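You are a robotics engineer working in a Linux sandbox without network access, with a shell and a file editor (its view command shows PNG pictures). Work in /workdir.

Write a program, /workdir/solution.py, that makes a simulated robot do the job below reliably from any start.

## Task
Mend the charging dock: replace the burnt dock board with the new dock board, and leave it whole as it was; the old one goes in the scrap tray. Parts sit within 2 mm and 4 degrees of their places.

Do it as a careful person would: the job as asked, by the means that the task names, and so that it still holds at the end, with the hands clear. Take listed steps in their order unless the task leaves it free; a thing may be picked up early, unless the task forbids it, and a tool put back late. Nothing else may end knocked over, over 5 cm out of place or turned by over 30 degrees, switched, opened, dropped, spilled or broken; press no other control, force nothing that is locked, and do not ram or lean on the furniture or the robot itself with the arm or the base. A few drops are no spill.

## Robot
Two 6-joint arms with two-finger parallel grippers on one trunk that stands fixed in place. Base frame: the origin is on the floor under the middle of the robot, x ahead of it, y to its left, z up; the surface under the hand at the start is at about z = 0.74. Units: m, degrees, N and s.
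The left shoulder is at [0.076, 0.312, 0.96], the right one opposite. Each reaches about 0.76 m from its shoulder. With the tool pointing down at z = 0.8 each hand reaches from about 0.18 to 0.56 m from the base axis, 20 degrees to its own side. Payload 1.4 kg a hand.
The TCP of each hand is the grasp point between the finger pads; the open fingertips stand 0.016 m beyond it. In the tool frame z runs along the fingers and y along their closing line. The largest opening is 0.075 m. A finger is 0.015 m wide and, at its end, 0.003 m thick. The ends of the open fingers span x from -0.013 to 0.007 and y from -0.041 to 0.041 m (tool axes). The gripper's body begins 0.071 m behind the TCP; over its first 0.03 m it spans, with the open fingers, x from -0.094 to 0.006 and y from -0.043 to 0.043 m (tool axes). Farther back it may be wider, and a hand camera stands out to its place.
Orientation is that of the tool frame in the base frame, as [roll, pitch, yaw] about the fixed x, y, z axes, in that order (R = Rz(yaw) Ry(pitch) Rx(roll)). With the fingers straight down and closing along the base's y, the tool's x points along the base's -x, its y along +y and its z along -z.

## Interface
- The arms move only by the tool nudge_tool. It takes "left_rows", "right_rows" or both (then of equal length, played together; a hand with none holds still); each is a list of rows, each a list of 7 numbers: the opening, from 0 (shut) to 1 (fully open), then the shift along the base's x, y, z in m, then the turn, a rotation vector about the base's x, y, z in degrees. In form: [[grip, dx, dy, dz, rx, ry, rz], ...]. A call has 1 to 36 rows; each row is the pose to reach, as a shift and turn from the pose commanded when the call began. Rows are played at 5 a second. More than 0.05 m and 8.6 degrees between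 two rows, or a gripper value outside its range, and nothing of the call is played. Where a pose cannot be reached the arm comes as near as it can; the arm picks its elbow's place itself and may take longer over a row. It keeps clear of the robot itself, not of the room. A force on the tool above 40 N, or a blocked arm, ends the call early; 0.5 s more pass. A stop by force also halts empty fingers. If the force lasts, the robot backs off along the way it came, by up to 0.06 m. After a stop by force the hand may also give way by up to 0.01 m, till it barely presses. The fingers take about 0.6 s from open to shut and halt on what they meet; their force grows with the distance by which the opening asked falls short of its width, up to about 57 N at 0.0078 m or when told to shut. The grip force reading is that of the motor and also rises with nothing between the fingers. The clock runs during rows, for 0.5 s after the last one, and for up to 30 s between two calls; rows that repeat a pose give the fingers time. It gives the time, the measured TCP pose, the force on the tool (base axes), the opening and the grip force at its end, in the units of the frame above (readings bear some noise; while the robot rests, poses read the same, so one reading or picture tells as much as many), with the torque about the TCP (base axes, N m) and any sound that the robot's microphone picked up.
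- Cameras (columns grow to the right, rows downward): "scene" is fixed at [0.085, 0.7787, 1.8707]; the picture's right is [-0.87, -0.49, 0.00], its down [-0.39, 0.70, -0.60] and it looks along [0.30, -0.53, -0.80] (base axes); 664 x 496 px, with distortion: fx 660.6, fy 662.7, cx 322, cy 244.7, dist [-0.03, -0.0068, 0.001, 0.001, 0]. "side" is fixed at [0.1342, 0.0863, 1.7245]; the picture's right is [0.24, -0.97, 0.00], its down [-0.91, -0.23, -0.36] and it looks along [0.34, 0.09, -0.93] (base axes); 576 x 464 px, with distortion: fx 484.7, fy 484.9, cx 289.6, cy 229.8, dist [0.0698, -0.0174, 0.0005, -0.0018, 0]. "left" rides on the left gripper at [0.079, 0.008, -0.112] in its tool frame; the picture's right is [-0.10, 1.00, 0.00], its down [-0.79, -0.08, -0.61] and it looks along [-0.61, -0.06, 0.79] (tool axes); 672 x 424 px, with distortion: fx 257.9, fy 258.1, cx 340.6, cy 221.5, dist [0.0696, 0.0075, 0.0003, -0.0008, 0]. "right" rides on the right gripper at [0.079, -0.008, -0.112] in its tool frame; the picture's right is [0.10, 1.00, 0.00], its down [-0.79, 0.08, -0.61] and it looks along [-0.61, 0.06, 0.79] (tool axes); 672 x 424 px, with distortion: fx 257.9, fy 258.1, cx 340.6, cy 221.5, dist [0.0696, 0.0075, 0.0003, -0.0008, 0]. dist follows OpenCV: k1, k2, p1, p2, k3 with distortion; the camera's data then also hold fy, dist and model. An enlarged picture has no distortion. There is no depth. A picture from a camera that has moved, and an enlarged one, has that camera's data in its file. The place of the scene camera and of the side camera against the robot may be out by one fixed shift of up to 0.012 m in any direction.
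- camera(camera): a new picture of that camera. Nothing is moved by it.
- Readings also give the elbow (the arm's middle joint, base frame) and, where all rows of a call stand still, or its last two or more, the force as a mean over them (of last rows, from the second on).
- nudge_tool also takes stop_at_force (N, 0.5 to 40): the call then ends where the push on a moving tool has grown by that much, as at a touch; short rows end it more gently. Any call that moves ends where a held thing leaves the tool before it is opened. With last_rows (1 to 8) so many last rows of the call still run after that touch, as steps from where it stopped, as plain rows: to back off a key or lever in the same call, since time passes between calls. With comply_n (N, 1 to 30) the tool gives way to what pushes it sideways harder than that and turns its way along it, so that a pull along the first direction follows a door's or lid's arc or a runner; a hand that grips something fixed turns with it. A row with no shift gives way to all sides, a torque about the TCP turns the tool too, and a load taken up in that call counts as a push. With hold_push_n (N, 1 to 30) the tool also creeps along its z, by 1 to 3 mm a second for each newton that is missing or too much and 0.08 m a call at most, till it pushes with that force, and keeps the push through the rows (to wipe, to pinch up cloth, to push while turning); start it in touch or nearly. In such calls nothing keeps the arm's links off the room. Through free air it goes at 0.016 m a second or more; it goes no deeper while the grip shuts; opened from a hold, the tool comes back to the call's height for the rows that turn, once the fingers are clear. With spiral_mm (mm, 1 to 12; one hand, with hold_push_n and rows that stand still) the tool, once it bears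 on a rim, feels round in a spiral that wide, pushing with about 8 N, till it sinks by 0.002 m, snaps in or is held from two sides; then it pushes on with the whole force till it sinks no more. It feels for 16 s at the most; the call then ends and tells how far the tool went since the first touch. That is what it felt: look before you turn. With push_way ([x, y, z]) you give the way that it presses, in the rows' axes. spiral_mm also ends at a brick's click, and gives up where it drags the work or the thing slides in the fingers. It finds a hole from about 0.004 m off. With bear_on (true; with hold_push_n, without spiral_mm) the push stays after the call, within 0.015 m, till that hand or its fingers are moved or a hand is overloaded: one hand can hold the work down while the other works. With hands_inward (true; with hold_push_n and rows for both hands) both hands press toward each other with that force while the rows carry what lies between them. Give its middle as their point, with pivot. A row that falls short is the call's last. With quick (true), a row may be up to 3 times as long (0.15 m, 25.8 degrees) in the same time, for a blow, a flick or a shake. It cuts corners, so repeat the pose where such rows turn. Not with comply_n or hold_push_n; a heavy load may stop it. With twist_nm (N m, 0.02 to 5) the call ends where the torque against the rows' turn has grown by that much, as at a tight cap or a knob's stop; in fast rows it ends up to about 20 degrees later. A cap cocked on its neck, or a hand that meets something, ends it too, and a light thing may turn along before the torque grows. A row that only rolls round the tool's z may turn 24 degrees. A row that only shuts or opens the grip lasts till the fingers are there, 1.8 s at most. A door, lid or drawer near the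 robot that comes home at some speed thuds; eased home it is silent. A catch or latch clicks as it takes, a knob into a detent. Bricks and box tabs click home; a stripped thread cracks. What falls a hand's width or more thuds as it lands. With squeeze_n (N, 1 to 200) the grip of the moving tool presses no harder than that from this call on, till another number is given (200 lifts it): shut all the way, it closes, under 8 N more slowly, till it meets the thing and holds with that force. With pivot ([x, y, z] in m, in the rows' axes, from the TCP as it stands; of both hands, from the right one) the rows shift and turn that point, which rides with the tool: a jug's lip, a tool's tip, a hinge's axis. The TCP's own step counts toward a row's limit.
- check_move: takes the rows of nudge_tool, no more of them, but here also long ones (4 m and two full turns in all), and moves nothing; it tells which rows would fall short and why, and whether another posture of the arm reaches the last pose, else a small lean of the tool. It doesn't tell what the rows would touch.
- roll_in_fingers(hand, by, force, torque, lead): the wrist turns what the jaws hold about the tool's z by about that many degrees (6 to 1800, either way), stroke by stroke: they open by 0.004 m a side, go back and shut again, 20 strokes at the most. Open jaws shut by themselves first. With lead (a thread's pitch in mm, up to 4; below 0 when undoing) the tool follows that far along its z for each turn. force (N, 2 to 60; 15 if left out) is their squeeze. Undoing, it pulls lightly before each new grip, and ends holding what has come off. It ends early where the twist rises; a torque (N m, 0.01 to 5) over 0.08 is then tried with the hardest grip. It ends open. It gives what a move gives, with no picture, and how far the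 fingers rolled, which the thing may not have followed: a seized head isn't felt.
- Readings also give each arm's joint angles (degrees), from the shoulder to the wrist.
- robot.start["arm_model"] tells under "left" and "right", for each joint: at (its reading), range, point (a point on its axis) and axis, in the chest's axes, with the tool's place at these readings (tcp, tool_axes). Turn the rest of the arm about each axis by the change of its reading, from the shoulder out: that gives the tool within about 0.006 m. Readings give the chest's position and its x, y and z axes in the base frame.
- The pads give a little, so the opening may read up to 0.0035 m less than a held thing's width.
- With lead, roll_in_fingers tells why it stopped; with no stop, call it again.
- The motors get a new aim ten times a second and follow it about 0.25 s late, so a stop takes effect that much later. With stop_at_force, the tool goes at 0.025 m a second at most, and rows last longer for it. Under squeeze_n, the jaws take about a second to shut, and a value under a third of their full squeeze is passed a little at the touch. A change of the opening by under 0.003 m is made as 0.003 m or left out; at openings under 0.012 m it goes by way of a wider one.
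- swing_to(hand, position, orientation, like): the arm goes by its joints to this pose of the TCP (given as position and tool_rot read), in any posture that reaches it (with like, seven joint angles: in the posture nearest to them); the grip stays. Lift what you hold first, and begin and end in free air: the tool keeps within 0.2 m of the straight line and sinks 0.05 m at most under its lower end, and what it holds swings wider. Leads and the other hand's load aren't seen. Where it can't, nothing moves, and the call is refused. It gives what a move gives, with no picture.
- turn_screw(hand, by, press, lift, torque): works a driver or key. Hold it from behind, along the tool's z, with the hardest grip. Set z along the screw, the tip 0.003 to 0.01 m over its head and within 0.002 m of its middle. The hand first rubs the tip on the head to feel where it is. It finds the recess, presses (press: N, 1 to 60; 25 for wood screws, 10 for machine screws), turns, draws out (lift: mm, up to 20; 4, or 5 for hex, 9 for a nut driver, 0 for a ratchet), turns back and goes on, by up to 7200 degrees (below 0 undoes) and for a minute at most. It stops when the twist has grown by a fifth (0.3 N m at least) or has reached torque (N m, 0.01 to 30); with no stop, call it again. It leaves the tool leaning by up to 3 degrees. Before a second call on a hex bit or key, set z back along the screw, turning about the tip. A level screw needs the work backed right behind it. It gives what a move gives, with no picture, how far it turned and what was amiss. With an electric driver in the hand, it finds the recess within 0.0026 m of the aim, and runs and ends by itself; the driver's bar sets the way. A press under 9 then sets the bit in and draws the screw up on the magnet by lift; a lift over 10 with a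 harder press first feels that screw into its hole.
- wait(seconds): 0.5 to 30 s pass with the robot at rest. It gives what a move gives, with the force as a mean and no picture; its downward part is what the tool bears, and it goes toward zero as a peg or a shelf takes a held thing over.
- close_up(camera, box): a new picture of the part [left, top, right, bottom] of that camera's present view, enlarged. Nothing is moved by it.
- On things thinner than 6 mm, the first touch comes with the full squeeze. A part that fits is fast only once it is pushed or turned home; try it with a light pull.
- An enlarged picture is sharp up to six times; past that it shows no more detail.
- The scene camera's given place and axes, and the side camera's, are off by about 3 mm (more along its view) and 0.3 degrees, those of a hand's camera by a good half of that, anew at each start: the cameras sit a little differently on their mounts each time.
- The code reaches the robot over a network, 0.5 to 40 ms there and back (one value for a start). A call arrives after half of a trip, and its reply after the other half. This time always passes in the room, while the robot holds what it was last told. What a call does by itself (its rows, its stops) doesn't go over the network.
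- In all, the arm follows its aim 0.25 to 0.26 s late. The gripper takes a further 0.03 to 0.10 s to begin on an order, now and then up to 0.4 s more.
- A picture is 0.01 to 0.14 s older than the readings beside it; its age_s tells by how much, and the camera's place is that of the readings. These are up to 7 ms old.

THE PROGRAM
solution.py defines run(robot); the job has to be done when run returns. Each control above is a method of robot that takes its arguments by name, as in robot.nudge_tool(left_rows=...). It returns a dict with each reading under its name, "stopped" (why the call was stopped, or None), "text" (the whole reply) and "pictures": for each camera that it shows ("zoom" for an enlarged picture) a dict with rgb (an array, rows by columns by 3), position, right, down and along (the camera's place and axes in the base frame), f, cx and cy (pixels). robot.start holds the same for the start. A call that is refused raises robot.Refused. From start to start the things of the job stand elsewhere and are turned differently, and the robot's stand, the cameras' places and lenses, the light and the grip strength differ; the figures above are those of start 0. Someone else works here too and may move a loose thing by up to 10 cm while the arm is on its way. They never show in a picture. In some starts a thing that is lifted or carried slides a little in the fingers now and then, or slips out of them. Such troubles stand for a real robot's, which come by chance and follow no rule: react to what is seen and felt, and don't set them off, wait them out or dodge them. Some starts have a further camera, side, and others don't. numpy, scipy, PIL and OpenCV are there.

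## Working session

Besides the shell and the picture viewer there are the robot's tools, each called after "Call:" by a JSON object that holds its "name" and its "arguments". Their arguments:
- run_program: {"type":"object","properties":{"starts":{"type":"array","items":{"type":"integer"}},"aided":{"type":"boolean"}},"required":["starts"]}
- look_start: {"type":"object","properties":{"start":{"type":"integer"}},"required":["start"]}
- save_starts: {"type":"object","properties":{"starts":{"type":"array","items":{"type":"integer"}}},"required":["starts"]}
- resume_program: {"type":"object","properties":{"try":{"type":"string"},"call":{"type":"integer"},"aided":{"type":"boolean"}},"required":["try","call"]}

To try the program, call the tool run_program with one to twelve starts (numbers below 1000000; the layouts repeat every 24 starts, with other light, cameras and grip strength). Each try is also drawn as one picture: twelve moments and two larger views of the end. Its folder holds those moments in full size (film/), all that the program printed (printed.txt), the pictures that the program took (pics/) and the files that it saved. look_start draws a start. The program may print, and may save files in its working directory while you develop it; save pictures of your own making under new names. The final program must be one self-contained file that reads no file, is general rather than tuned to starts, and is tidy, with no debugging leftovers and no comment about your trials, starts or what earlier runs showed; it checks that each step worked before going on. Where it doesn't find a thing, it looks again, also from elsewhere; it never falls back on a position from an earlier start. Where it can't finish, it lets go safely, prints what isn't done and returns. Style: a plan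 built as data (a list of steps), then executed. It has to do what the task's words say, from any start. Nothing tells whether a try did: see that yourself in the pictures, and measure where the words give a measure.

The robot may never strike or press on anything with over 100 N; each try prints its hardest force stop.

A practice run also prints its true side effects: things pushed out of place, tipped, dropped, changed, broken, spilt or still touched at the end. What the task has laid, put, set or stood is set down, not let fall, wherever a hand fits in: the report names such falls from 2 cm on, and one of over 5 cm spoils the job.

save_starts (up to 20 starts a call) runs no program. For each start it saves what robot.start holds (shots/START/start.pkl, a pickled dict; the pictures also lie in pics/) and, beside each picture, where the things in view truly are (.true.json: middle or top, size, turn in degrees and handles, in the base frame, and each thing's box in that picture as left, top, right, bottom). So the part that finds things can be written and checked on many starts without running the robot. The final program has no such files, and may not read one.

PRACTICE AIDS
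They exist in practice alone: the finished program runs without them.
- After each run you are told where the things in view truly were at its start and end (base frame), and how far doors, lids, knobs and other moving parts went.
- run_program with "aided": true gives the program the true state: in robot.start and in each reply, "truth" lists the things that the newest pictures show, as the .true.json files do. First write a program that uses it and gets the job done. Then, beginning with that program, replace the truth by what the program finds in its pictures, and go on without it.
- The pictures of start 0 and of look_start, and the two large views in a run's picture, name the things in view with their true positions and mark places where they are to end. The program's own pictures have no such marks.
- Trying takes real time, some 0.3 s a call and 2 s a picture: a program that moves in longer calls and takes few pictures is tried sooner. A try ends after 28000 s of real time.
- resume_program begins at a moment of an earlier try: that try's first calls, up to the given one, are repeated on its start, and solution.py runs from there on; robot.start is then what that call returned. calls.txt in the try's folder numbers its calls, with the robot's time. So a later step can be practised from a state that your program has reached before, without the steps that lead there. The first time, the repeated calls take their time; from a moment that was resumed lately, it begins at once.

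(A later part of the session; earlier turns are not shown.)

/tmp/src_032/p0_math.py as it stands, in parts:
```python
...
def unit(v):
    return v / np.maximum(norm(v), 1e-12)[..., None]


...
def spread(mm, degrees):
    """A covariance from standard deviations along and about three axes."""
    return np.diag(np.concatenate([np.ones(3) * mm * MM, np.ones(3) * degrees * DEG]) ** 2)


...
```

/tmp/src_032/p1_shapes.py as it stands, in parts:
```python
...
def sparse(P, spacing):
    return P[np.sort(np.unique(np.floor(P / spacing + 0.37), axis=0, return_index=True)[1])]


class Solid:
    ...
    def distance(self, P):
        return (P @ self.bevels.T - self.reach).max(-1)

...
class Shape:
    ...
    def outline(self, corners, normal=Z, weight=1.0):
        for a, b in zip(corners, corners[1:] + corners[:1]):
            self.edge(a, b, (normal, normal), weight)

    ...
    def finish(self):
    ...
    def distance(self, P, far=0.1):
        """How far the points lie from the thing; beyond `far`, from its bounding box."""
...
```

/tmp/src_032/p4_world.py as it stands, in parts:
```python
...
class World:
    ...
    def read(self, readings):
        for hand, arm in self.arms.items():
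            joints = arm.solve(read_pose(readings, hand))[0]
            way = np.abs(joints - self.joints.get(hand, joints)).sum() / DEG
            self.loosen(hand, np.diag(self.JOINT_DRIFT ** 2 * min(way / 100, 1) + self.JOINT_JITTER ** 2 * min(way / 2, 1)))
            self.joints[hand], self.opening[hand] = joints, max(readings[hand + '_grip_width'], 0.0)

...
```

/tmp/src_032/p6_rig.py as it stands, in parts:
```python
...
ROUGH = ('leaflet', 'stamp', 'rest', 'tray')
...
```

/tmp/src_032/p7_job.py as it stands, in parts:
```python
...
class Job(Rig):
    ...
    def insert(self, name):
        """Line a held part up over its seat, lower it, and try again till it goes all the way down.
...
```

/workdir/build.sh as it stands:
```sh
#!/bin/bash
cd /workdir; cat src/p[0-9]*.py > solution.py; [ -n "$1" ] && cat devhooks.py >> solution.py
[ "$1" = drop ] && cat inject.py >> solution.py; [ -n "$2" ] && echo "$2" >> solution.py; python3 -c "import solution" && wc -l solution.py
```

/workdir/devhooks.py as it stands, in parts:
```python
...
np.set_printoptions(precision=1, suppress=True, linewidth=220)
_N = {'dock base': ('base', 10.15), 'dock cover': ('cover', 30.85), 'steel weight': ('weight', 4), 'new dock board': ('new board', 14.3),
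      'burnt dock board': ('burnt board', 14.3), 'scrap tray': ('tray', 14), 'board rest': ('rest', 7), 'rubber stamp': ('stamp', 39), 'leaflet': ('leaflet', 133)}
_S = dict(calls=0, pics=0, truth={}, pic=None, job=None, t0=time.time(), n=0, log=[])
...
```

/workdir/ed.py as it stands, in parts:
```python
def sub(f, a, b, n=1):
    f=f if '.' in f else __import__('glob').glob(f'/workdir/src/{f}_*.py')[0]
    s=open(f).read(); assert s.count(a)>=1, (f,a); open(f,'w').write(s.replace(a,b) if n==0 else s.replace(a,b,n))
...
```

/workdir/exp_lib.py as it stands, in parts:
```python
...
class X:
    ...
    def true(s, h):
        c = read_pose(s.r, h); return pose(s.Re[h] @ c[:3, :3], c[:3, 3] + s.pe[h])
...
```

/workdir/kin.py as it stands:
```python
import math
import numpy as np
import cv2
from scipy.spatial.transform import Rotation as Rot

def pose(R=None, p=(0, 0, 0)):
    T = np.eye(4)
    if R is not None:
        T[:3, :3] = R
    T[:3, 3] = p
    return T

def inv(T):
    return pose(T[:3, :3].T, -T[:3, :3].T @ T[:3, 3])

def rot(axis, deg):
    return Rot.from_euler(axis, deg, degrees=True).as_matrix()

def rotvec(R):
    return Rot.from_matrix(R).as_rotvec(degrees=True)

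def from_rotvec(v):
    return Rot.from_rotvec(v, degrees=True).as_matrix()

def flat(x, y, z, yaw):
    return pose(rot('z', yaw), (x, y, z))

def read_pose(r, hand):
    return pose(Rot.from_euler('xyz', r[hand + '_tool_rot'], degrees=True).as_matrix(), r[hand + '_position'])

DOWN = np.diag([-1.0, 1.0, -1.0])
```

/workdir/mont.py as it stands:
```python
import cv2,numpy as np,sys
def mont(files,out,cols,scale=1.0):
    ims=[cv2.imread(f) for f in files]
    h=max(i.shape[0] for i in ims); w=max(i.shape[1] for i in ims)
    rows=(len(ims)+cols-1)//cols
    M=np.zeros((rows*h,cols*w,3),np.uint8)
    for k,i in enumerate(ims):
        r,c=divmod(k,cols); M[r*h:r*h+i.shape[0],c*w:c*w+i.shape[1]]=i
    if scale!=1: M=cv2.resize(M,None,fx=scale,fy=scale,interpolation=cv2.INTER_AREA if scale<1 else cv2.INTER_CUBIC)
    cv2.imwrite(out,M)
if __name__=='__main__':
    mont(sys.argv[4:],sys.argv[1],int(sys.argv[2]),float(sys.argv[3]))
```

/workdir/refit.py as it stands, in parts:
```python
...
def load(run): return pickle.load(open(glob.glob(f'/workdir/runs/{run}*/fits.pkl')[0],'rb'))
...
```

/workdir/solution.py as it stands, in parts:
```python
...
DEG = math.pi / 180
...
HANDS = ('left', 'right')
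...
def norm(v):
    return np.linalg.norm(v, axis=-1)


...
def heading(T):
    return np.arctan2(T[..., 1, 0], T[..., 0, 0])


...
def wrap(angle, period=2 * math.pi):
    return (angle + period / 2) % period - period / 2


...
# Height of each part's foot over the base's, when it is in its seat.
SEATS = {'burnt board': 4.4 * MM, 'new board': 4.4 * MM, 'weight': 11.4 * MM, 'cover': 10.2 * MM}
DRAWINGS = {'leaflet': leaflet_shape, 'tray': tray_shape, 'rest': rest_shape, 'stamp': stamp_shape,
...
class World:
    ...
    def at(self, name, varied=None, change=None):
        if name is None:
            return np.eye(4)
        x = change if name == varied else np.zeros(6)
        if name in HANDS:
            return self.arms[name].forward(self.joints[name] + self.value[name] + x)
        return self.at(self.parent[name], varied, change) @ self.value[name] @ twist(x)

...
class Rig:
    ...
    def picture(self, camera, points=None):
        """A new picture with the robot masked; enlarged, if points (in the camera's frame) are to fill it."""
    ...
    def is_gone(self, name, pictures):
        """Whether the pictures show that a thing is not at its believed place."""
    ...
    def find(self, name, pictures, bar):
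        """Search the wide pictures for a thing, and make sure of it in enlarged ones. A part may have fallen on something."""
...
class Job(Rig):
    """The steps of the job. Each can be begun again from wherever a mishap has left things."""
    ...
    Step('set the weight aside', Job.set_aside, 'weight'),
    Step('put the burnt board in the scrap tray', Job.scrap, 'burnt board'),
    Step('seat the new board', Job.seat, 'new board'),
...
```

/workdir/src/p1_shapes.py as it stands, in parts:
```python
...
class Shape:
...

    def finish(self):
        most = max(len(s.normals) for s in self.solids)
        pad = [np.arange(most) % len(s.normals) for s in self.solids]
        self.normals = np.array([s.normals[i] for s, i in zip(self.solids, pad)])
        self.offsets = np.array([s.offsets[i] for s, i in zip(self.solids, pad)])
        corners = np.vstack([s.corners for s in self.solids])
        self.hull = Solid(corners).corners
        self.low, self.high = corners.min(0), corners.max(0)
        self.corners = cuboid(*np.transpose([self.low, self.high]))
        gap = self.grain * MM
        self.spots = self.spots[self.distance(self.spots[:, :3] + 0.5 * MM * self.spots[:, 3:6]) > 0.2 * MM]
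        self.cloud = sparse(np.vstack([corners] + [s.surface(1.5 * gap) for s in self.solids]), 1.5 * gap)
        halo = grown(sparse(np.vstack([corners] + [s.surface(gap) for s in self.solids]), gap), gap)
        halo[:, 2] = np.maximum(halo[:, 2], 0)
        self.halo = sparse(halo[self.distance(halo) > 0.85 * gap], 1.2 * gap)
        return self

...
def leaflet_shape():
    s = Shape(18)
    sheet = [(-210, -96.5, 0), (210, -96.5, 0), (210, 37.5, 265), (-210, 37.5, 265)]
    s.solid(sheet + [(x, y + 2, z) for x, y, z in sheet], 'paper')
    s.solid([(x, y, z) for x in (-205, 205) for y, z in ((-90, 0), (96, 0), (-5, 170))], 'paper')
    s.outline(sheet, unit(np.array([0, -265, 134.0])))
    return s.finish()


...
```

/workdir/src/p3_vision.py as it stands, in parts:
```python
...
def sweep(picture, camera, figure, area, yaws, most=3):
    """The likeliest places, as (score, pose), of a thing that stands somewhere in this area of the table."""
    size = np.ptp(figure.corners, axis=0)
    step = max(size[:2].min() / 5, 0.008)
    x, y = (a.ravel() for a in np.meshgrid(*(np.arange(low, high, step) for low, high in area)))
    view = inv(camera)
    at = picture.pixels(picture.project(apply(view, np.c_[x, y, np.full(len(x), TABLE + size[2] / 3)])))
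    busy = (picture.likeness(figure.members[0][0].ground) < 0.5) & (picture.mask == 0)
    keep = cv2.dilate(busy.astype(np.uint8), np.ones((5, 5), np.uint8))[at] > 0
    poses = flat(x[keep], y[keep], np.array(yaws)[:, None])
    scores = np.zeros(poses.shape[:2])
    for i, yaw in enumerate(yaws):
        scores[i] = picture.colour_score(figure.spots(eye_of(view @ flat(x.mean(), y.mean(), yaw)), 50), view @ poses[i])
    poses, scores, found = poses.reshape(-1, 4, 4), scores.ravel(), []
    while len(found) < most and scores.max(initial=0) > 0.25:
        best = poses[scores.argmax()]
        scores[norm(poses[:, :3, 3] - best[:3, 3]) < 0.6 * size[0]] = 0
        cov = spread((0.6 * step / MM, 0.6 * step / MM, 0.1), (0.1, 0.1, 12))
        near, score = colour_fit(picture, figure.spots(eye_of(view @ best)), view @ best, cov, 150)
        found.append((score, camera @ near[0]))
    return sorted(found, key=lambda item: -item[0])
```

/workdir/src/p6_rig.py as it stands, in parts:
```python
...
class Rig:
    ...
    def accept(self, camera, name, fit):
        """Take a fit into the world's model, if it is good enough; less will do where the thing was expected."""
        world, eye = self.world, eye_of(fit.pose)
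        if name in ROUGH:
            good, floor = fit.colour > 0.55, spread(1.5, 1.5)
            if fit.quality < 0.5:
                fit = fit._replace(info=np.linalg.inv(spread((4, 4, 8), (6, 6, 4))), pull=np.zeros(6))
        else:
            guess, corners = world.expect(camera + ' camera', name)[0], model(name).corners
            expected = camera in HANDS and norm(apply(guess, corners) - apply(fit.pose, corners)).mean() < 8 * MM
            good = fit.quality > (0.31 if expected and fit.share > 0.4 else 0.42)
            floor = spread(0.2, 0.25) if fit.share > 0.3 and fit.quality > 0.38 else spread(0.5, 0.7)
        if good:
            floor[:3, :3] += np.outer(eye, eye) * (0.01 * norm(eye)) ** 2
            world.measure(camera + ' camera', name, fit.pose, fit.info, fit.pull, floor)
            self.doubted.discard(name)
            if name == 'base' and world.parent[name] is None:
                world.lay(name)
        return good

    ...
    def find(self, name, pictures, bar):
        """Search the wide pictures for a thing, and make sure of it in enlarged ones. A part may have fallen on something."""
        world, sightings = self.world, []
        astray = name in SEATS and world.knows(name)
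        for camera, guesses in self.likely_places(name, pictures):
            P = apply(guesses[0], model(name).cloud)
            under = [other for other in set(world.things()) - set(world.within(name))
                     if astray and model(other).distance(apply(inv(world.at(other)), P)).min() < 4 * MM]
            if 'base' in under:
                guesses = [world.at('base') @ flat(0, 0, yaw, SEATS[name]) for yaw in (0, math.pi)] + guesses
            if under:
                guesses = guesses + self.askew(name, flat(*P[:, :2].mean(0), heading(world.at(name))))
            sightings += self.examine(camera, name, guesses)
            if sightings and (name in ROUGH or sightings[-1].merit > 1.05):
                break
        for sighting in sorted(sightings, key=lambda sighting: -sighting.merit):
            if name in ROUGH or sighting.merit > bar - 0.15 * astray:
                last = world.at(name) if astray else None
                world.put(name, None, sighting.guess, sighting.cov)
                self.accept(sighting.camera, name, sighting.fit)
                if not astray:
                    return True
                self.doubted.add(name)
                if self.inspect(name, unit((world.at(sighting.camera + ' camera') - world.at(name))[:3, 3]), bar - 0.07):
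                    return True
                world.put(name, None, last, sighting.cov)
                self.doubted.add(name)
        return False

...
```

```bash
cd /workdir && for n in tray leaflet rest stamp; do echo "== $n"; cat runs/02[0-9]*/printed.txt runs/03*/printed.txt | grep -E "see#.* $n (ok|NO)" | python3 -c "
import sys,re,numpy as np
rows=[]
for l in sys.stdin:
    m=re.search(r'c\d+ (\w+) \w+ (ok|NO) q([\d.]+) s([\d.]+) c([\d.]+)',l)
    e=re.search(r'err \[([^\]]*)\] (\S+)',l)
    if not m: continue
    err=np.hypot(*[float(x) for x in e.group(1).split()[:2]]) if e else -1
    yaw=abs((float(e.group(2))+90)%180-90) if e else -1
    rows.append((m.group(1) in ('left','right'),float(m.group(3)),float(m.group(4)),float(m.group(5)),err,yaw,m.group(2)=='ok'))
r=np.array(rows)
for hand in (0,1):
    x=r[r[:,0]==hand]
    if len(x): print('hand' if hand else 'fixed',len(x),'q',np.percentile(x[:,1],[0,5,25,50,100]).round(2),'c',np.percentile(x[:,3],[0,5,25,50,100]).round(2))
bad=r[(r[:,4]>25)|(r[:,5]>12)|(r[:,1]<0.45)|(r[:,3]<0.6)]
np.set_printoptions(precision=2,suppress=True); print(bad[:25])
"; done
```

```text
== tray
fixed 40 q [0.76 0.81 0.85 0.86 0.93] c [0.63 0.71 0.85 0.9  0.97]
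hand 43 q [0.45 0.76 0.8  0.84 0.91] c [0.47 0.66 0.68 0.71 0.88]
[[ 1.    0.76  0.56  0.56 64.02 87.1   1.  ]
 [ 1.    0.45  0.67  0.47 58.18 88.6   0.  ]]
== leaflet
fixed 46 q [0.09 0.14 0.53 0.64 0.84] c [0.56 0.64 0.76 0.84 0.95]
[[ 0.    0.44  1.    0.84 -1.   -1.    1.  ]
 [ 0.    0.39  1.    0.89 -1.   -1.    1.  ]
 [ 0.    0.27  0.97  0.57 46.87  8.8   1.  ]
 [ 0.    0.09  0.93  0.64 -1.   -1.    1.  ]
 [ 0.    0.1   0.69  0.56 -1.   -1.    1.  ]
 [ 0.    0.1   0.94  0.64 77.71 35.3   1.  ]]
== rest
fixed 43 q [0.29 0.63 0.7  0.73 0.85] c [0.58 0.59 0.76 0.88 0.98]
hand 1 q [0.78 0.78 0.78 0.78 0.78] c [0.95 0.95 0.95 0.95 0.95]
[[ 0.    0.65  0.63  0.58  4.85  0.2   1.  ]
 [ 0.    0.64  0.63  0.58  4.85  0.2   1.  ]
 [ 0.    0.65  0.63  0.58  4.85  0.2   1.  ]
 [ 0.    0.29  0.87  0.69  5.47 89.9   1.  ]]
== stamp
fixed 46 q [0.19 0.51 0.55 0.59 0.79] c [0.51 0.61 0.75 0.79 0.92]
[[  0.     0.19   1.     0.76  13.3   17.8    1.  ]
 [  0.     0.56   1.     0.51 124.3   78.5    0.  ]
 [  0.     0.62   0.38   0.53  24.74  85.6    0.  ]]
```

```bash
cd /workdir && ls runs/033_start66/pics | head -14; python3 mont.py v/m.png 2 1.0 runs/033_start66/pics/$(ls runs/033_start66/pics | grep png | sed -n 1p) runs/033_start66/pics/$(ls runs/033_start66/pics | grep png | sed -n 2p) runs/033_start66/pics/$(ls runs/033_start66/pics | grep png | sed -n 5p) runs/033_start66/pics/$(ls runs/033_start66/pics | grep png | sed -n 6p)
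```

```text
000_left.json
000_left.png
000_right.json
000_right.png
000_scene.json
000_scene.png
000_side.json
000_side.png
001_scene.json
001_scene.png
002_zoom.json
002_zoom.png
003_zoom.json
003_zoom.png
```

```bash
cd /workdir && python3 mont.py v/m.png 2 1.0 runs/033_start66/pics/001_scene.png runs/033_start66/pics/002_zoom.png runs/033_start67/pics/001_scene.png runs/033_start67/pics/002_zoom.png
```

```text
(no output)
```

View /workdir/v/m.png

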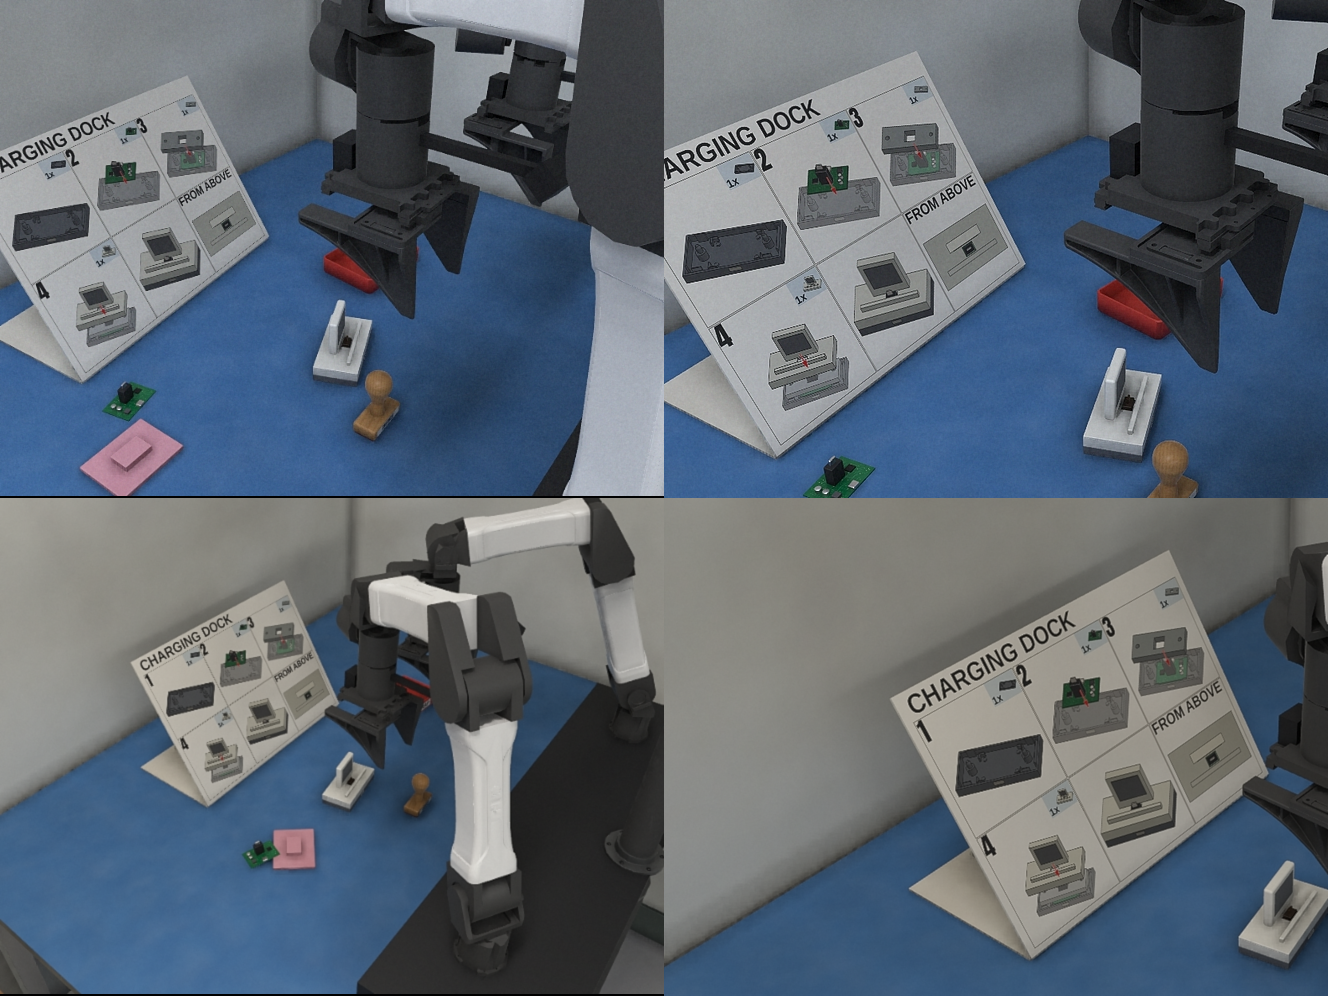

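```bash
cd /workdir && grep -l "close_up" t*.py dev.py refit.py; cat dev.py | head -80; cat ed.py; ls shots | tr '\n' ' '
```

```text
"""development helpers (not part of the solution)"""
import json, glob, pickle, os
import numpy as np, cv2
from kin import *
def load(path):
    path = path.replace('.png','').replace('.json','')
    d = json.load(open(path + '.json'))
    d = {k: (np.array(v) if isinstance(v, list) else v) for k, v in d.items()}
    d['rgb'] = cv2.imread(path + '.png')[:, :, ::-1].copy()
    return d
def camT(p):
    R = np.stack([p['right'], p['down'], p['along']], 1)
    u, _, vt = np.linalg.svd(R)
    return pose(u @ vt, p['position'])
def K(p):
    return np.array([[p['f'], 0, p['cx']], [0, p.get('fy', p['f']), p['cy']], [0, 0, 1.]]), np.array(p.get('dist', [0]*5), float)
def pnp(p, P, uv):
    k, d = K(p)
    ok, r, t = cv2.solvePnP(np.array(P, float), np.array(uv, float), k, d, flags=cv2.SOLVEPNP_SQPNP)
    r, t = cv2.solvePnPRefineLM(np.array(P, float), np.array(uv, float), k, d, r, t)
    return pose(cv2.Rodrigues(r)[0], t.ravel())
def ray(p, Toc, uv):
    k, d = K(p)
    x = cv2.undistortPoints(np.array([[uv]], float), k, d).ravel()
    C = inv(Toc)
    return C[:3, 3], C[:3, :3] @ np.array([*x, 1])
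def tri(rays):
    A = np.zeros((3, 3)); b = np.zeros(3)
    for o, d in rays:
        d = d / np.linalg.norm(d); M = np.eye(3) - np.outer(d, d); A += M; b += M @ o
    return np.linalg.solve(A, b)
def onz(r, z):
    o, d = r
    return o + d * (z - o[2]) / d[2]
def last():
    return sorted(glob.glob('runs/*'))[-1]
def sub(f, a, b, n=1):
    f=f if '.' in f else __import__('glob').glob(f'/workdir/src/{f}_*.py')[0]
    s=open(f).read(); assert s.count(a)>=1, (f,a); open(f,'w').write(s.replace(a,b) if n==0 else s.replace(a,b,n))
def span(f, a, b, new):
    f=f if '.' in f else __import__('glob').glob(f'/workdir/src/{f}_*.py')[0]
    s=open(f).read(); i=s.index(a); j=s.index(b,i) if b else len(s); open(f,'w').write(s[:i]+new+s[j:])
0 1 10 100 101 102 103 104 105 106 107 108 109 11 110 111 112 113 114 115 116 117 118 119 12 13 14 15 16 17 18 19 2 20 21 22 23 3 4 5 6 7 8 9 
```

```bash
cd /workdir && ls shots/3 shots/3/pics; cat shots/3/pics/000_scene.true.json | head -c 900; echo; cat runs/033_start66/pics/002_zoom.json; cat > t31.py <<'E'
"""first survey, offline, from the fixed cameras of the saved starts; the enlarged pictures are emulated"""
import sys, pickle, json, glob, numpy as np, cv2, importlib
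import solution as S
from solution import *
N={'dock base':'base','new dock board':'new board','scrap tray':'tray','board rest':'rest','rubber stamp':'stamp','leaflet':'leaflet'}
class Fake:
    Refused=RuntimeError
    def __init__(s,start): s.start=start
    def camera(s,camera): return dict(pictures={camera:s.start['pictures'][camera]})
    def close_up(s,camera,box):
        p=s.start['pictures'][camera]; h,w=p['rgb'].shape[:2]; k=w/(box[2]-box[0])
        K=np.array([[p['f'],0,p['cx']],[0,p.get('fy',p['f']),p['cy']],[0,0,1.]]); K2=np.array([[p['f']*k,0,(p['cx']-box[0])*k],[0,p['f']*k,(p['cy']-box[1])*k],[0,0,1.]])
        m=cv2.initUndistortRectifyMap(K,np.array(p.get('dist',np.zeros(5)),float),None,K2,(w,h),cv2.CV_32FC1)
        return dict(pictures={'zoom':dict(rgb=cv2.remap(p['rgb'],*m,cv2.INTER_CUBIC),f=K2[0,0],cx=K2[0,2],cy=K2[1,2])})
side=sys.argv[1]=='side'; names=sys.argv[2].split(',')
ids=sorted(int(d.split('/')[-1]) for d in glob.glob('shots/*'))
if len(sys.argv)>3: ids=ids[int(sys.argv[3])::2]
for i in ids:
    st=pickle.load(open(f'shots/{i}/start.pkl','rb'))
    if not side: st['pictures'].pop('side',None)
    T={}
    for f in glob.glob(f'shots/{i}/pics/*.true.json'):
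        d=json.load(open(f)); d=d if isinstance(d,list) else d.get('things',d)
        for t in d:
            if t['name'] in N: T[N[t['name']]]=t
    j=Job(Fake(st)); pics={c:j.picture(c) for c in j.world.cameras if c not in HANDS}; out=[]
    last={}
    acc=j.accept
    def a(c,n,f): last[n]=f; return acc(c,n,f)
    j.accept=a
    for n in names:
        ok=j.find(n,pics,0.9)
        if ok and n in T:
            P=j.world.at(n); e=norm(P[:2,3]-np.array(T[n]['centre'][:2]))*1000; y=abs(wrap(heading(P)-T[n]['yaw']*DEG,math.pi))/DEG
            g=j.is_gone(n,pics)
            out.append(f"{n} q{last[n].quality:.2f} c{last[n].colour:.2f} e{e:.0f} y{y:.0f}"+(' BAD' if e>35 or y>12 else '')+(' GONE' if g else ''))
        else: out.append(f'{n} '+('found?' if ok else 'MISSING'))
    print(i,' | '.join(out),flush=True)
E
(timeout 560 python3 t31.py scene leaflet 0 > /tmp/a0.txt 2>&1 & timeout 560 python3 t31.py scene leaflet 1 > /tmp/a1.txt 2>&1; wait); sort -n /tmp/a0.txt /tmp/a1.txt
```

```text
shots/3:
pics
start.pkl

shots/3/pics:
000_left.json
000_left.png
000_left.true.json
000_right.json
000_right.png
000_right.true.json
000_scene.json
000_scene.png
000_scene.true.json
000_side.json
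000_side.png
000_side.true.json
{"time_s": 0.0, "things": [{"name": "dock base", "centre": [0.507, 0.103, 0.75], "size": [0.112, 0.058, 0.02], "yaw": -67.0, "tilt": 0, "foot_top_z": [0.74, 0.76], "box": [322, 369, 366, 376]}, {"name": "new dock board", "centre": [0.698, 0.303, 0.76], "size": [0.056, 0.04, 0.029], "yaw": -25.0, "tilt": 0, "foot_top_z": [0.746, 0.775], "box": [121, 369, 168, 409]}, {"name": "dock cover", "centre": [0.507, 0.103, 0.781], "size": [0.112, 0.058, 0.062], "yaw": -67.0, "tilt": 0, "foot_top_z": [0.75, 0.812], "box": [322, 294, 368, 371]}, {"name": "burnt dock board", "centre": [0.507, 0.103, 0.759], "size": [0.056, 0.04, 0.029], "yaw": -67.0, "tilt": 0, "foot_top_z": [0.744, 0.773], "box": [345, 327, 353, 339]}, {"name": "dock scrap", "top": [0.656, 0.066, 0.744], "size": [0.124, 0.094], "yaw": 130.0}, {"name": "rubber stamp", "centre": [0.425, 0.1, 0.779], "size": [0.062, 0.032, 0.078], "yaw"
{"position": [0.0764, 0.5717, 1.3234], "right": [-0.779, -0.627, 0.0], "down": [-0.3291, 0.4088, -0.8512], "along": [0.5338, -0.6631, -0.5248], "f": 873.3, "cx": 431.3, "cy": 275.1, "age_s": 0.036}0 leaflet found?
1 leaflet found?
2 leaflet q0.46 c0.63 e9 y1
3 leaflet MISSING
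4 leaflet found?
5 leaflet found?
6 leaflet found?
7 leaflet found?
8 leaflet found?
9 leaflet MISSING
10 leaflet found?
11 leaflet found?
12 leaflet q0.13 c0.61 e81 y28 BAD
13 leaflet found?
14 leaflet found?
15 leaflet found?
16 leaflet found?
17 leaflet q0.42 c0.62 e12 y1
18 leaflet found?
19 leaflet found?
20 leaflet found?
21 leaflet found?
22 leaflet found?
23 leaflet found?
100 leaflet found?
101 leaflet found?
102 leaflet found?
103 leaflet MISSING
104 leaflet found?
105 leaflet q0.47 c0.68 e41 y4 BAD
106 leaflet found?
107 leaflet found?
108 leaflet q0.44 c0.70 e21 y0
109 leaflet found?
110 leaflet found?
111 leaflet found?
112 leaflet found?
113 leaflet found?
114 leaflet found?
115 leaflet found?
116 leaflet found?
117 leaflet found?
118 leaflet found?
119 leaflet q0.38 c0.86 e18 y0
```

```bash
cd /workdir && python3 - <<'E'
s=open('t31.py').read()
s=s.replace("""        if ok and n in T:""","""        if ok and n=='leaflet' and side: pickle.dump(j.world.at(n),open(f'/tmp/leaf{i}.pkl','wb'))
        if n=='leaflet' and not side and os.path.exists(f'/tmp/leaf{i}.pkl'):
            L=pickle.load(open(f'/tmp/leaf{i}.pkl','rb')); T[n]=dict(centre=L[:3,3],yaw=heading(L)/DEG)
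        if ok and n not in T: T[n]=dict(centre=j.world.at(n)[:3,3],yaw=heading(j.world.at(n))/DEG)
        if ok and n in T:""").replace("import sys,","import os, sys,").replace('''e{e:.0f} y{y:.0f}"''','''e{e:.0f} y{y:.0f} at {P[0,3]:.2f},{P[1,3]:.2f},{heading(P)/DEG:.0f}"''')
open('t31.py','w').write(s)
E
cat > t31.sh <<'E'
(timeout 560 python3 t31.py $1 $2 0 > /tmp/a0.txt 2>&1 & timeout 560 python3 t31.py $1 $2 1 > /tmp/a1.txt 2>&1; wait); sort -n /tmp/a0.txt /tmp/a1.txt
E
bash t31.sh side leaflet > /tmp/L_side.txt; bash t31.sh scene leaflet > /tmp/L_scene.txt; paste /tmp/L_side.txt /tmp/L_scene.txt | sed 's/leaflet //g' | column -t -s$'\t'
```

```text
bash: column: command not found
```

```bash
cd /workdir && paste /tmp/L_side.txt /tmp/L_scene.txt | sed 's/leaflet //g'
```

```text
0 q0.53 c0.81 e0 y0 at 0.79,0.06,-98	0 q0.48 c0.68 e14 y1 at 0.78,0.07,-97
1 q0.52 c0.85 e0 y0 at 0.77,0.02,-80	1 q0.49 c0.62 e10 y1 at 0.77,0.03,-81
2 q0.48 c0.89 e1 y0 at 0.73,0.10,-83	2 q0.46 c0.63 e9 y0 at 0.73,0.09,-82
3 q0.70 c0.78 e0 y0 at 0.92,0.12,-92	3 MISSING
4 q0.46 c0.80 e0 y0 at 0.79,0.26,-94	4 q0.46 c0.80 e0 y0 at 0.79,0.26,-94
5 q0.60 c0.78 e0 y0 at 0.76,0.06,-93	5 q0.60 c0.78 e0 y0 at 0.76,0.06,-93
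6 q0.45 c0.90 e0 y0 at 0.79,0.04,-86	6 q0.51 c0.58 e4 y1 at 0.79,0.05,-88
7 q0.64 c0.79 e0 y0 at 0.86,0.16,-88	7 q0.62 c0.59 e17 y0 at 0.85,0.18,-88
8 q0.49 c0.87 e0 y0 at 0.82,0.11,-82	8 q0.54 c0.70 e3 y0 at 0.82,0.11,-82
9 q0.63 c0.87 e2 y1 at 0.73,0.17,-87	9 MISSING
10 q0.42 c0.91 e0 y0 at 0.79,-0.01,-82	10 q0.42 c0.91 e0 y0 at 0.79,-0.01,-82
11 q0.54 c0.84 e0 y0 at 0.78,-0.08,-89	11 q0.57 c0.63 e5 y0 at 0.78,-0.07,-89
12 q0.60 c0.84 e11 y0 at 0.73,-0.07,-91	12 q0.13 c0.61 e70 y27 at 0.76,-0.01,-63 BAD
13 q0.72 c0.83 e0 y0 at 0.77,0.25,-107	13 q0.72 c0.83 e0 y0 at 0.77,0.25,-107
14 q0.50 c0.81 e0 y0 at 0.78,0.10,-97	14 q0.64 c0.67 e19 y0 at 0.77,0.12,-97
15 q0.48 c0.89 e0 y0 at 0.76,-0.05,-94	15 q0.57 c0.84 e3 y0 at 0.76,-0.05,-94
16 q0.76 c0.78 e0 y0 at 0.76,0.01,-83	16 q0.54 c0.68 e3 y0 at 0.76,0.01,-82
17 q0.63 c0.80 e3 y0 at 0.73,0.01,-102	17 q0.42 c0.62 e9 y1 at 0.74,0.02,-101
18 q0.55 c0.89 e0 y0 at 0.83,0.10,-81	18 q0.56 c0.68 e11 y0 at 0.83,0.11,-81
19 q0.56 c0.93 e0 y0 at 0.74,0.03,-89	19 q0.50 c0.67 e2 y0 at 0.74,0.03,-89
20 q0.54 c0.89 e0 y0 at 0.76,0.05,-101	20 q0.56 c0.89 e4 y0 at 0.76,0.05,-101
21 q0.50 c0.77 e0 y0 at 0.84,-0.06,-95	21 q0.53 c0.80 e10 y0 at 0.83,-0.05,-95
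22 q0.55 c0.57 e0 y0 at 0.82,0.10,-99	22 q0.55 c0.57 e0 y0 at 0.82,0.10,-99
23 q0.56 c0.93 e0 y0 at 0.75,0.15,-91	23 q0.47 c0.67 e38 y3 at 0.78,0.16,-88 BAD
100 q0.54 c0.84 e0 y0 at 0.78,0.27,-94	100 q0.43 c0.61 e15 y0 at 0.80,0.26,-94
101 q0.50 c0.78 e0 y0 at 0.75,0.06,-93	101 q0.50 c0.78 e0 y0 at 0.75,0.06,-93
102 q0.57 c0.91 e0 y0 at 0.79,0.04,-87	102 q0.09 c0.62 e86 y30 at 0.83,0.12,-57 BAD
103 q0.71 c0.80 e0 y0 at 0.86,0.16,-88	103 MISSING
104 q0.60 c0.85 e0 y0 at 0.82,0.10,-83	104 q0.53 c0.58 e21 y0 at 0.81,0.12,-83
105 q0.55 c0.92 e6 y0 at 0.73,0.16,-88	105 q0.47 c0.68 e43 y3 at 0.75,0.20,-84 BAD
106 q0.41 c0.89 e0 y0 at 0.79,-0.01,-83	106 q0.41 c0.89 e0 y0 at 0.79,-0.01,-83
107 q0.59 c0.83 e0 y0 at 0.78,-0.08,-89	107 q0.62 c0.69 e10 y0 at 0.78,-0.07,-89
108 q0.57 c0.86 e6 y1 at 0.73,-0.08,-90	108 q0.44 c0.70 e16 y0 at 0.72,-0.06,-91
109 q0.64 c0.80 e0 y0 at 0.77,0.25,-107	109 q0.64 c0.80 e0 y0 at 0.77,0.25,-107
110 q0.61 c0.93 e0 y0 at 0.79,0.11,-97	110 q0.61 c0.93 e0 y0 at 0.79,0.11,-97
111 q0.41 c0.90 e0 y0 at 0.76,-0.04,-94	111 q0.41 c0.90 e0 y0 at 0.76,-0.04,-94
112 q0.40 c0.91 e0 y0 at 0.76,0.01,-83	112 q0.40 c0.91 e0 y0 at 0.76,0.01,-83
113 q0.60 c0.88 e0 y0 at 0.73,0.02,-102	113 q0.46 c0.60 e9 y0 at 0.73,0.01,-101
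114 q0.71 c0.82 e0 y0 at 0.83,0.10,-81	114 q0.51 c0.56 e10 y0 at 0.84,0.10,-81
115 q0.42 c0.92 e0 y0 at 0.74,0.04,-90	115 q0.42 c0.92 e0 y0 at 0.74,0.04,-90
116 q0.40 c0.78 e0 y0 at 0.76,0.05,-100	116 q0.40 c0.78 e0 y0 at 0.76,0.05,-100
117 q0.57 c0.84 e0 y0 at 0.83,-0.04,-96	117 q0.57 c0.84 e0 y0 at 0.83,-0.04,-96
118 q0.64 c0.86 e0 y0 at 0.84,0.08,-98	118 q0.50 c0.66 e24 y1 at 0.82,0.07,-100
119 q0.61 c0.84 e6 y0 at 0.74,0.15,-91	119 q0.38 c0.86 e12 y0 at 0.74,0.17,-91
```

```bash
cd /workdir && python3 - <<'E'
import sys; sys.path.insert(0,'/workdir')
from ed import *
sub('p1','''    def finish(self):
''','''    def finish(self, backed=np.inf):
        """Derive the rest; the halo, where the ground is to show round the thing, reaches up to `backed` (m)."""
''')
sub('p1',"self.halo = sparse(halo[self.distance(halo) > 0.85 * gap], 1.2 * gap)","self.halo = sparse(halo[(self.distance(halo) > 0.85 * gap) & (halo[:, 2] < backed)], 1.2 * gap)")
sub('p1','''    s.outline(sheet, unit(np.array([0, -265, 134.0])))
    return s.finish()''','''    s.outline(sheet, unit(np.array([0, -265, 134.0])))
    return s.finish(0.07)''')
E
./build.sh; bash t31.sh scene leaflet > /tmp/L_scene2.txt; paste /tmp/L_scene.txt /tmp/L_scene2.txt | sed 's/leaflet //g'
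```

```text
2090 solution.py
0 q0.48 c0.68 e14 y1 at 0.78,0.07,-97	  return fit._replace(share=fit.count / whole[2].sum(), colour=float(picture.colour_score(spots, fit.pose)))
1 q0.49 c0.62 e10 y1 at 0.77,0.03,-81	/workdir/solution.py:761: RuntimeWarning: invalid value encountered in scalar divide
2 q0.46 c0.63 e9 y0 at 0.73,0.09,-82	0 q0.48 c0.78 e12 y1 at 0.78,0.07,-98
3 MISSING	1 q0.31 c0.59 e187 y2 at 0.78,-0.17,-82 BAD
4 q0.46 c0.80 e0 y0 at 0.79,0.26,-94	2 q0.46 c0.56 e10 y0 at 0.73,0.09,-82
5 q0.60 c0.78 e0 y0 at 0.76,0.06,-93	3 q0.57 c0.76 e4 y0 at 0.92,0.12,-91
6 q0.51 c0.58 e4 y1 at 0.79,0.05,-88	4 q0.58 c0.80 e5 y0 at 0.79,0.26,-94
7 q0.62 c0.59 e17 y0 at 0.85,0.18,-88	5 q0.63 c0.88 e3 y0 at 0.76,0.06,-93
8 q0.54 c0.70 e3 y0 at 0.82,0.11,-82	6 q0.50 c0.94 e7 y1 at 0.79,0.04,-87
9 MISSING	7 q0.63 c0.80 e17 y0 at 0.85,0.18,-88
10 q0.42 c0.91 e0 y0 at 0.79,-0.01,-82	8 q0.53 c0.74 e2 y0 at 0.82,0.11,-82
11 q0.57 c0.63 e5 y0 at 0.78,-0.07,-89	9 MISSING
12 q0.13 c0.61 e70 y27 at 0.76,-0.01,-63 BAD	10 q0.49 c0.96 e4 y0 at 0.79,-0.02,-82
13 q0.72 c0.83 e0 y0 at 0.77,0.25,-107	11 q0.55 c0.59 e4 y0 at 0.78,-0.07,-89
14 q0.64 c0.67 e19 y0 at 0.77,0.12,-97	12 q0.53 c0.93 e10 y0 at 0.72,-0.07,-91
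15 q0.57 c0.84 e3 y0 at 0.76,-0.05,-94	13 q0.55 c0.78 e4 y0 at 0.77,0.25,-107
16 q0.54 c0.68 e3 y0 at 0.76,0.01,-82	14 q0.62 c0.85 e12 y0 at 0.77,0.11,-97
17 q0.42 c0.62 e9 y1 at 0.74,0.02,-101	15 q0.52 c0.93 e4 y1 at 0.76,-0.05,-94
18 q0.56 c0.68 e11 y0 at 0.83,0.11,-81	16 q0.22 c0.74 e281 y20 at 0.80,-0.27,-63 BAD
19 q0.50 c0.67 e2 y0 at 0.74,0.03,-89	17 q0.64 c0.72 e6 y0 at 0.74,0.01,-102
20 q0.56 c0.89 e4 y0 at 0.76,0.05,-101	18 q0.55 c0.80 e8 y0 at 0.83,0.10,-81
21 q0.53 c0.80 e10 y0 at 0.83,-0.05,-95	19 q0.58 c0.94 e5 y0 at 0.73,0.04,-89
22 q0.55 c0.57 e0 y0 at 0.82,0.10,-99	20 q0.60 c0.92 e10 y0 at 0.75,0.05,-101
23 q0.47 c0.67 e38 y3 at 0.78,0.16,-88 BAD	21 q0.54 c0.91 e10 y0 at 0.83,-0.05,-95
100 q0.43 c0.61 e15 y0 at 0.80,0.26,-94	22 q0.55 c0.69 e7 y0 at 0.83,0.10,-99
101 q0.50 c0.78 e0 y0 at 0.75,0.06,-93	23 q0.48 c0.90 e8 y1 at 0.76,0.15,-91
102 q0.09 c0.62 e86 y30 at 0.83,0.12,-57 BAD	100 q0.54 c0.81 e4 y0 at 0.79,0.26,-94
103 MISSING	101 q0.50 c0.84 e6 y0 at 0.75,0.07,-93
104 q0.53 c0.58 e21 y0 at 0.81,0.12,-83	102 q0.53 c0.87 e17 y1 at 0.79,0.06,-87
105 q0.47 c0.68 e43 y3 at 0.75,0.20,-84 BAD	103 q0.48 c0.86 e5 y1 at 0.86,0.17,-86
106 q0.41 c0.89 e0 y0 at 0.79,-0.01,-83	104 q0.52 c0.94 e12 y0 at 0.81,0.11,-83
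107 q0.62 c0.69 e10 y0 at 0.78,-0.07,-89	105 q0.48 c0.82 e72 y1 at 0.71,0.23,-89 BAD
108 q0.44 c0.70 e16 y0 at 0.72,-0.06,-91	106 q0.48 c0.96 e5 y0 at 0.79,-0.02,-83
109 q0.64 c0.80 e0 y0 at 0.77,0.25,-107	107 q0.63 c0.72 e11 y0 at 0.78,-0.06,-89
110 q0.61 c0.93 e0 y0 at 0.79,0.11,-97	108 q0.44 c0.85 e15 y1 at 0.72,-0.06,-91
111 q0.41 c0.90 e0 y0 at 0.76,-0.04,-94	109 q0.63 c0.81 e10 y0 at 0.76,0.26,-107
112 q0.40 c0.91 e0 y0 at 0.76,0.01,-83	110 q0.41 c0.96 e3 y0 at 0.79,0.11,-97
113 q0.46 c0.60 e9 y0 at 0.73,0.01,-101	111 q0.37 c0.95 e1 y0 at 0.76,-0.04,-94
114 q0.51 c0.56 e10 y0 at 0.84,0.10,-81	112 q0.40 c0.92 e0 y0 at 0.76,0.01,-83
115 q0.42 c0.92 e0 y0 at 0.74,0.04,-90	113 q0.53 c0.76 e8 y0 at 0.72,0.02,-102
116 q0.40 c0.78 e0 y0 at 0.76,0.05,-100	114 q0.49 c0.75 e7 y1 at 0.83,0.10,-80
117 q0.57 c0.84 e0 y0 at 0.83,-0.04,-96	115 q0.42 c0.91 e1 y0 at 0.74,0.03,-90
118 q0.50 c0.66 e24 y1 at 0.82,0.07,-100	116 q0.44 c0.74 e13 y0 at 0.76,0.04,-100
119 q0.38 c0.86 e12 y0 at 0.74,0.17,-91	117 q0.63 c0.96 e11 y0 at 0.84,-0.05,-96
	118 MISSING
	119 q0.08 c0.87 e127 y11 at 0.74,0.03,-80 BAD
```

```bash
cd /workdir && python3 - <<'E'
import sys; sys.path.insert(0,'/workdir')
from ed import *
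sub('p3',"share=fit.count / whole[2].sum(), colour","share=fit.count / max(whole[2].sum(), 1), colour")
sub('p6',"good, floor = fit.colour > 0.55, spread(1.5, 1.5)","good, floor = fit.colour > 0.55 and (name != 'tray' or fit.quality > 0.6), spread(1.5, 1.5)")
sub('p6',"if sightings and (name in ROUGH or sightings[-1].merit > 1.05):","if sightings and sightings[-1].merit > (0.9 if name in ROUGH else 1.05):")
sub('p6',"if name in ROUGH or sighting.merit > bar - 0.15 * astray:","if sighting.merit > bar - 0.15 * (astray or name in ROUGH):")
E
./build.sh; bash t31.sh scene leaflet > /tmp/L_scene3.txt; cat /tmp/L_scene3.txt | grep -E "BAD|MISS|GONE|Warn"; bash t31.sh side leaflet > /tmp/L_side3.txt;  paste /tmp/L_side.txt /tmp/L_side3.txt | sed 's/leaflet //g'
```

```text
2090 solution.py
2 leaflet MISSING
9 leaflet MISSING
105 leaflet q0.48 c0.82 e72 y1 at 0.71,0.23,-89 BAD
118 leaflet MISSING
119 leaflet MISSING
0 q0.53 c0.81 e0 y0 at 0.79,0.06,-98	0 q0.55 c0.95 e0 y0 at 0.79,0.07,-98
1 q0.52 c0.85 e0 y0 at 0.77,0.02,-80	1 q0.49 c0.95 e0 y0 at 0.78,0.02,-79
2 q0.48 c0.89 e1 y0 at 0.73,0.10,-83	2 q0.55 c0.90 e6 y0 at 0.73,0.10,-83
3 q0.70 c0.78 e0 y0 at 0.92,0.12,-92	3 q0.69 c0.88 e0 y0 at 0.92,0.12,-92
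4 q0.46 c0.80 e0 y0 at 0.79,0.26,-94	4 q0.53 c0.84 e0 y0 at 0.77,0.28,-94
5 q0.60 c0.78 e0 y0 at 0.76,0.06,-93	5 q0.63 c0.88 e0 y0 at 0.76,0.06,-93
6 q0.45 c0.90 e0 y0 at 0.79,0.04,-86	6 q0.50 c0.94 e0 y0 at 0.79,0.04,-87
7 q0.64 c0.79 e0 y0 at 0.86,0.16,-88	7 q0.64 c0.89 e0 y0 at 0.86,0.16,-88
8 q0.49 c0.87 e0 y0 at 0.82,0.11,-82	8 q0.49 c0.93 e0 y0 at 0.82,0.11,-83
9 q0.63 c0.87 e2 y1 at 0.73,0.17,-87	9 q0.63 c0.89 e2 y1 at 0.73,0.17,-87
10 q0.42 c0.91 e0 y0 at 0.79,-0.01,-82	10 q0.49 c0.96 e0 y0 at 0.79,-0.02,-82
11 q0.54 c0.84 e0 y0 at 0.78,-0.08,-89	11 q0.54 c0.92 e0 y0 at 0.79,-0.08,-89
12 q0.60 c0.84 e11 y0 at 0.73,-0.07,-91	12 q0.53 c0.93 e13 y0 at 0.72,-0.07,-91
13 q0.72 c0.83 e0 y0 at 0.77,0.25,-107	13 q0.55 c0.78 e0 y0 at 0.77,0.25,-107
14 q0.50 c0.81 e0 y0 at 0.78,0.10,-97	14 q0.45 c0.93 e0 y0 at 0.78,0.10,-97
15 q0.48 c0.89 e0 y0 at 0.76,-0.05,-94	15 q0.56 c0.96 e0 y0 at 0.76,-0.05,-95
16 q0.76 c0.78 e0 y0 at 0.76,0.01,-83	16 q0.76 c0.85 e0 y0 at 0.76,0.01,-83
17 q0.63 c0.80 e3 y0 at 0.73,0.01,-102	17 q0.63 c0.82 e6 y0 at 0.74,0.01,-102
18 q0.55 c0.89 e0 y0 at 0.83,0.10,-81	18 q0.55 c0.96 e0 y0 at 0.83,0.10,-82
19 q0.56 c0.93 e0 y0 at 0.74,0.03,-89	19 q0.58 c0.94 e0 y0 at 0.73,0.04,-89
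20 q0.54 c0.89 e0 y0 at 0.76,0.05,-101	20 q0.60 c0.92 e0 y0 at 0.75,0.05,-101
21 q0.50 c0.77 e0 y0 at 0.84,-0.06,-95	21 q0.54 c0.91 e0 y0 at 0.83,-0.05,-95
22 q0.55 c0.57 e0 y0 at 0.82,0.10,-99	22 q0.76 c0.86 e0 y0 at 0.84,0.08,-98
23 q0.56 c0.93 e0 y0 at 0.75,0.15,-91	23 q0.48 c0.90 e0 y0 at 0.76,0.15,-91
100 q0.54 c0.84 e0 y0 at 0.78,0.27,-94	100 q0.54 c0.90 e0 y0 at 0.78,0.27,-94
101 q0.50 c0.78 e0 y0 at 0.75,0.06,-93	101 q0.50 c0.84 e0 y0 at 0.75,0.07,-93
102 q0.57 c0.91 e0 y0 at 0.79,0.04,-87	102 q0.57 c0.94 e0 y0 at 0.79,0.04,-87
103 q0.71 c0.80 e0 y0 at 0.86,0.16,-88	103 q0.48 c0.86 e0 y0 at 0.86,0.17,-86
104 q0.60 c0.85 e0 y0 at 0.82,0.10,-83	104 q0.52 c0.94 e0 y0 at 0.81,0.11,-83
105 q0.55 c0.92 e6 y0 at 0.73,0.16,-88	105 q0.66 c0.89 e9 y1 at 0.73,0.17,-87
106 q0.41 c0.89 e0 y0 at 0.79,-0.01,-83	106 q0.48 c0.96 e0 y0 at 0.79,-0.02,-83
107 q0.59 c0.83 e0 y0 at 0.78,-0.08,-89	107 q0.59 c0.93 e0 y0 at 0.78,-0.08,-89
108 q0.57 c0.86 e6 y1 at 0.73,-0.08,-90	108 q0.70 c0.92 e8 y1 at 0.73,-0.08,-90
109 q0.64 c0.80 e0 y0 at 0.77,0.25,-107	109 q0.63 c0.81 e0 y0 at 0.76,0.26,-107
110 q0.61 c0.93 e0 y0 at 0.79,0.11,-97	110 q0.72 c0.79 e0 y0 at 0.79,0.11,-97
111 q0.41 c0.90 e0 y0 at 0.76,-0.04,-94	111 q0.69 c0.90 e0 y0 at 0.76,-0.06,-94
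112 q0.40 c0.91 e0 y0 at 0.76,0.01,-83	112 q0.50 c0.94 e0 y0 at 0.77,0.01,-83
113 q0.60 c0.88 e0 y0 at 0.73,0.02,-102	113 q0.61 c0.93 e0 y0 at 0.74,0.02,-102
114 q0.71 c0.82 e0 y0 at 0.83,0.10,-81	114 q0.65 c0.91 e0 y0 at 0.83,0.10,-81
115 q0.42 c0.92 e0 y0 at 0.74,0.04,-90	115 q0.65 c0.96 e0 y0 at 0.74,0.04,-89
116 q0.40 c0.78 e0 y0 at 0.76,0.05,-100	116 q0.76 c0.82 e0 y0 at 0.75,0.04,-100
117 q0.57 c0.84 e0 y0 at 0.83,-0.04,-96	117 q0.63 c0.96 e0 y0 at 0.84,-0.05,-96
118 q0.64 c0.86 e0 y0 at 0.84,0.08,-98	118 q0.64 c0.95 e0 y0 at 0.85,0.08,-98
119 q0.61 c0.84 e6 y0 at 0.74,0.15,-91	119 q0.60 c0.86 e5 y0 at 0.75,0.15,-91
```

```bash
cd /workdir && python3 - <<'E'
import sys; sys.path.insert(0,'/workdir')
from ed import *
sub('p3',"< 0.6 * size[0]] = 0","< min(0.6 * size[0], 0.08)] = 0")
E
./build.sh; bash t31.sh scene leaflet > /tmp/L_scene4.txt; cat /tmp/L_scene4.txt | grep -E "BAD|MISS|GONE|Warn"; python3 mont.py v/m.png 2 1.0 shots/2/pics/000_scene.png shots/9/pics/000_scene.png shots/118/pics/000_scene.png shots/119/pics/000_scene.png
```

```text
2090 solution.py
2 leaflet MISSING
105 leaflet q0.48 c0.82 e72 y1 at 0.71,0.23,-89 BAD
```

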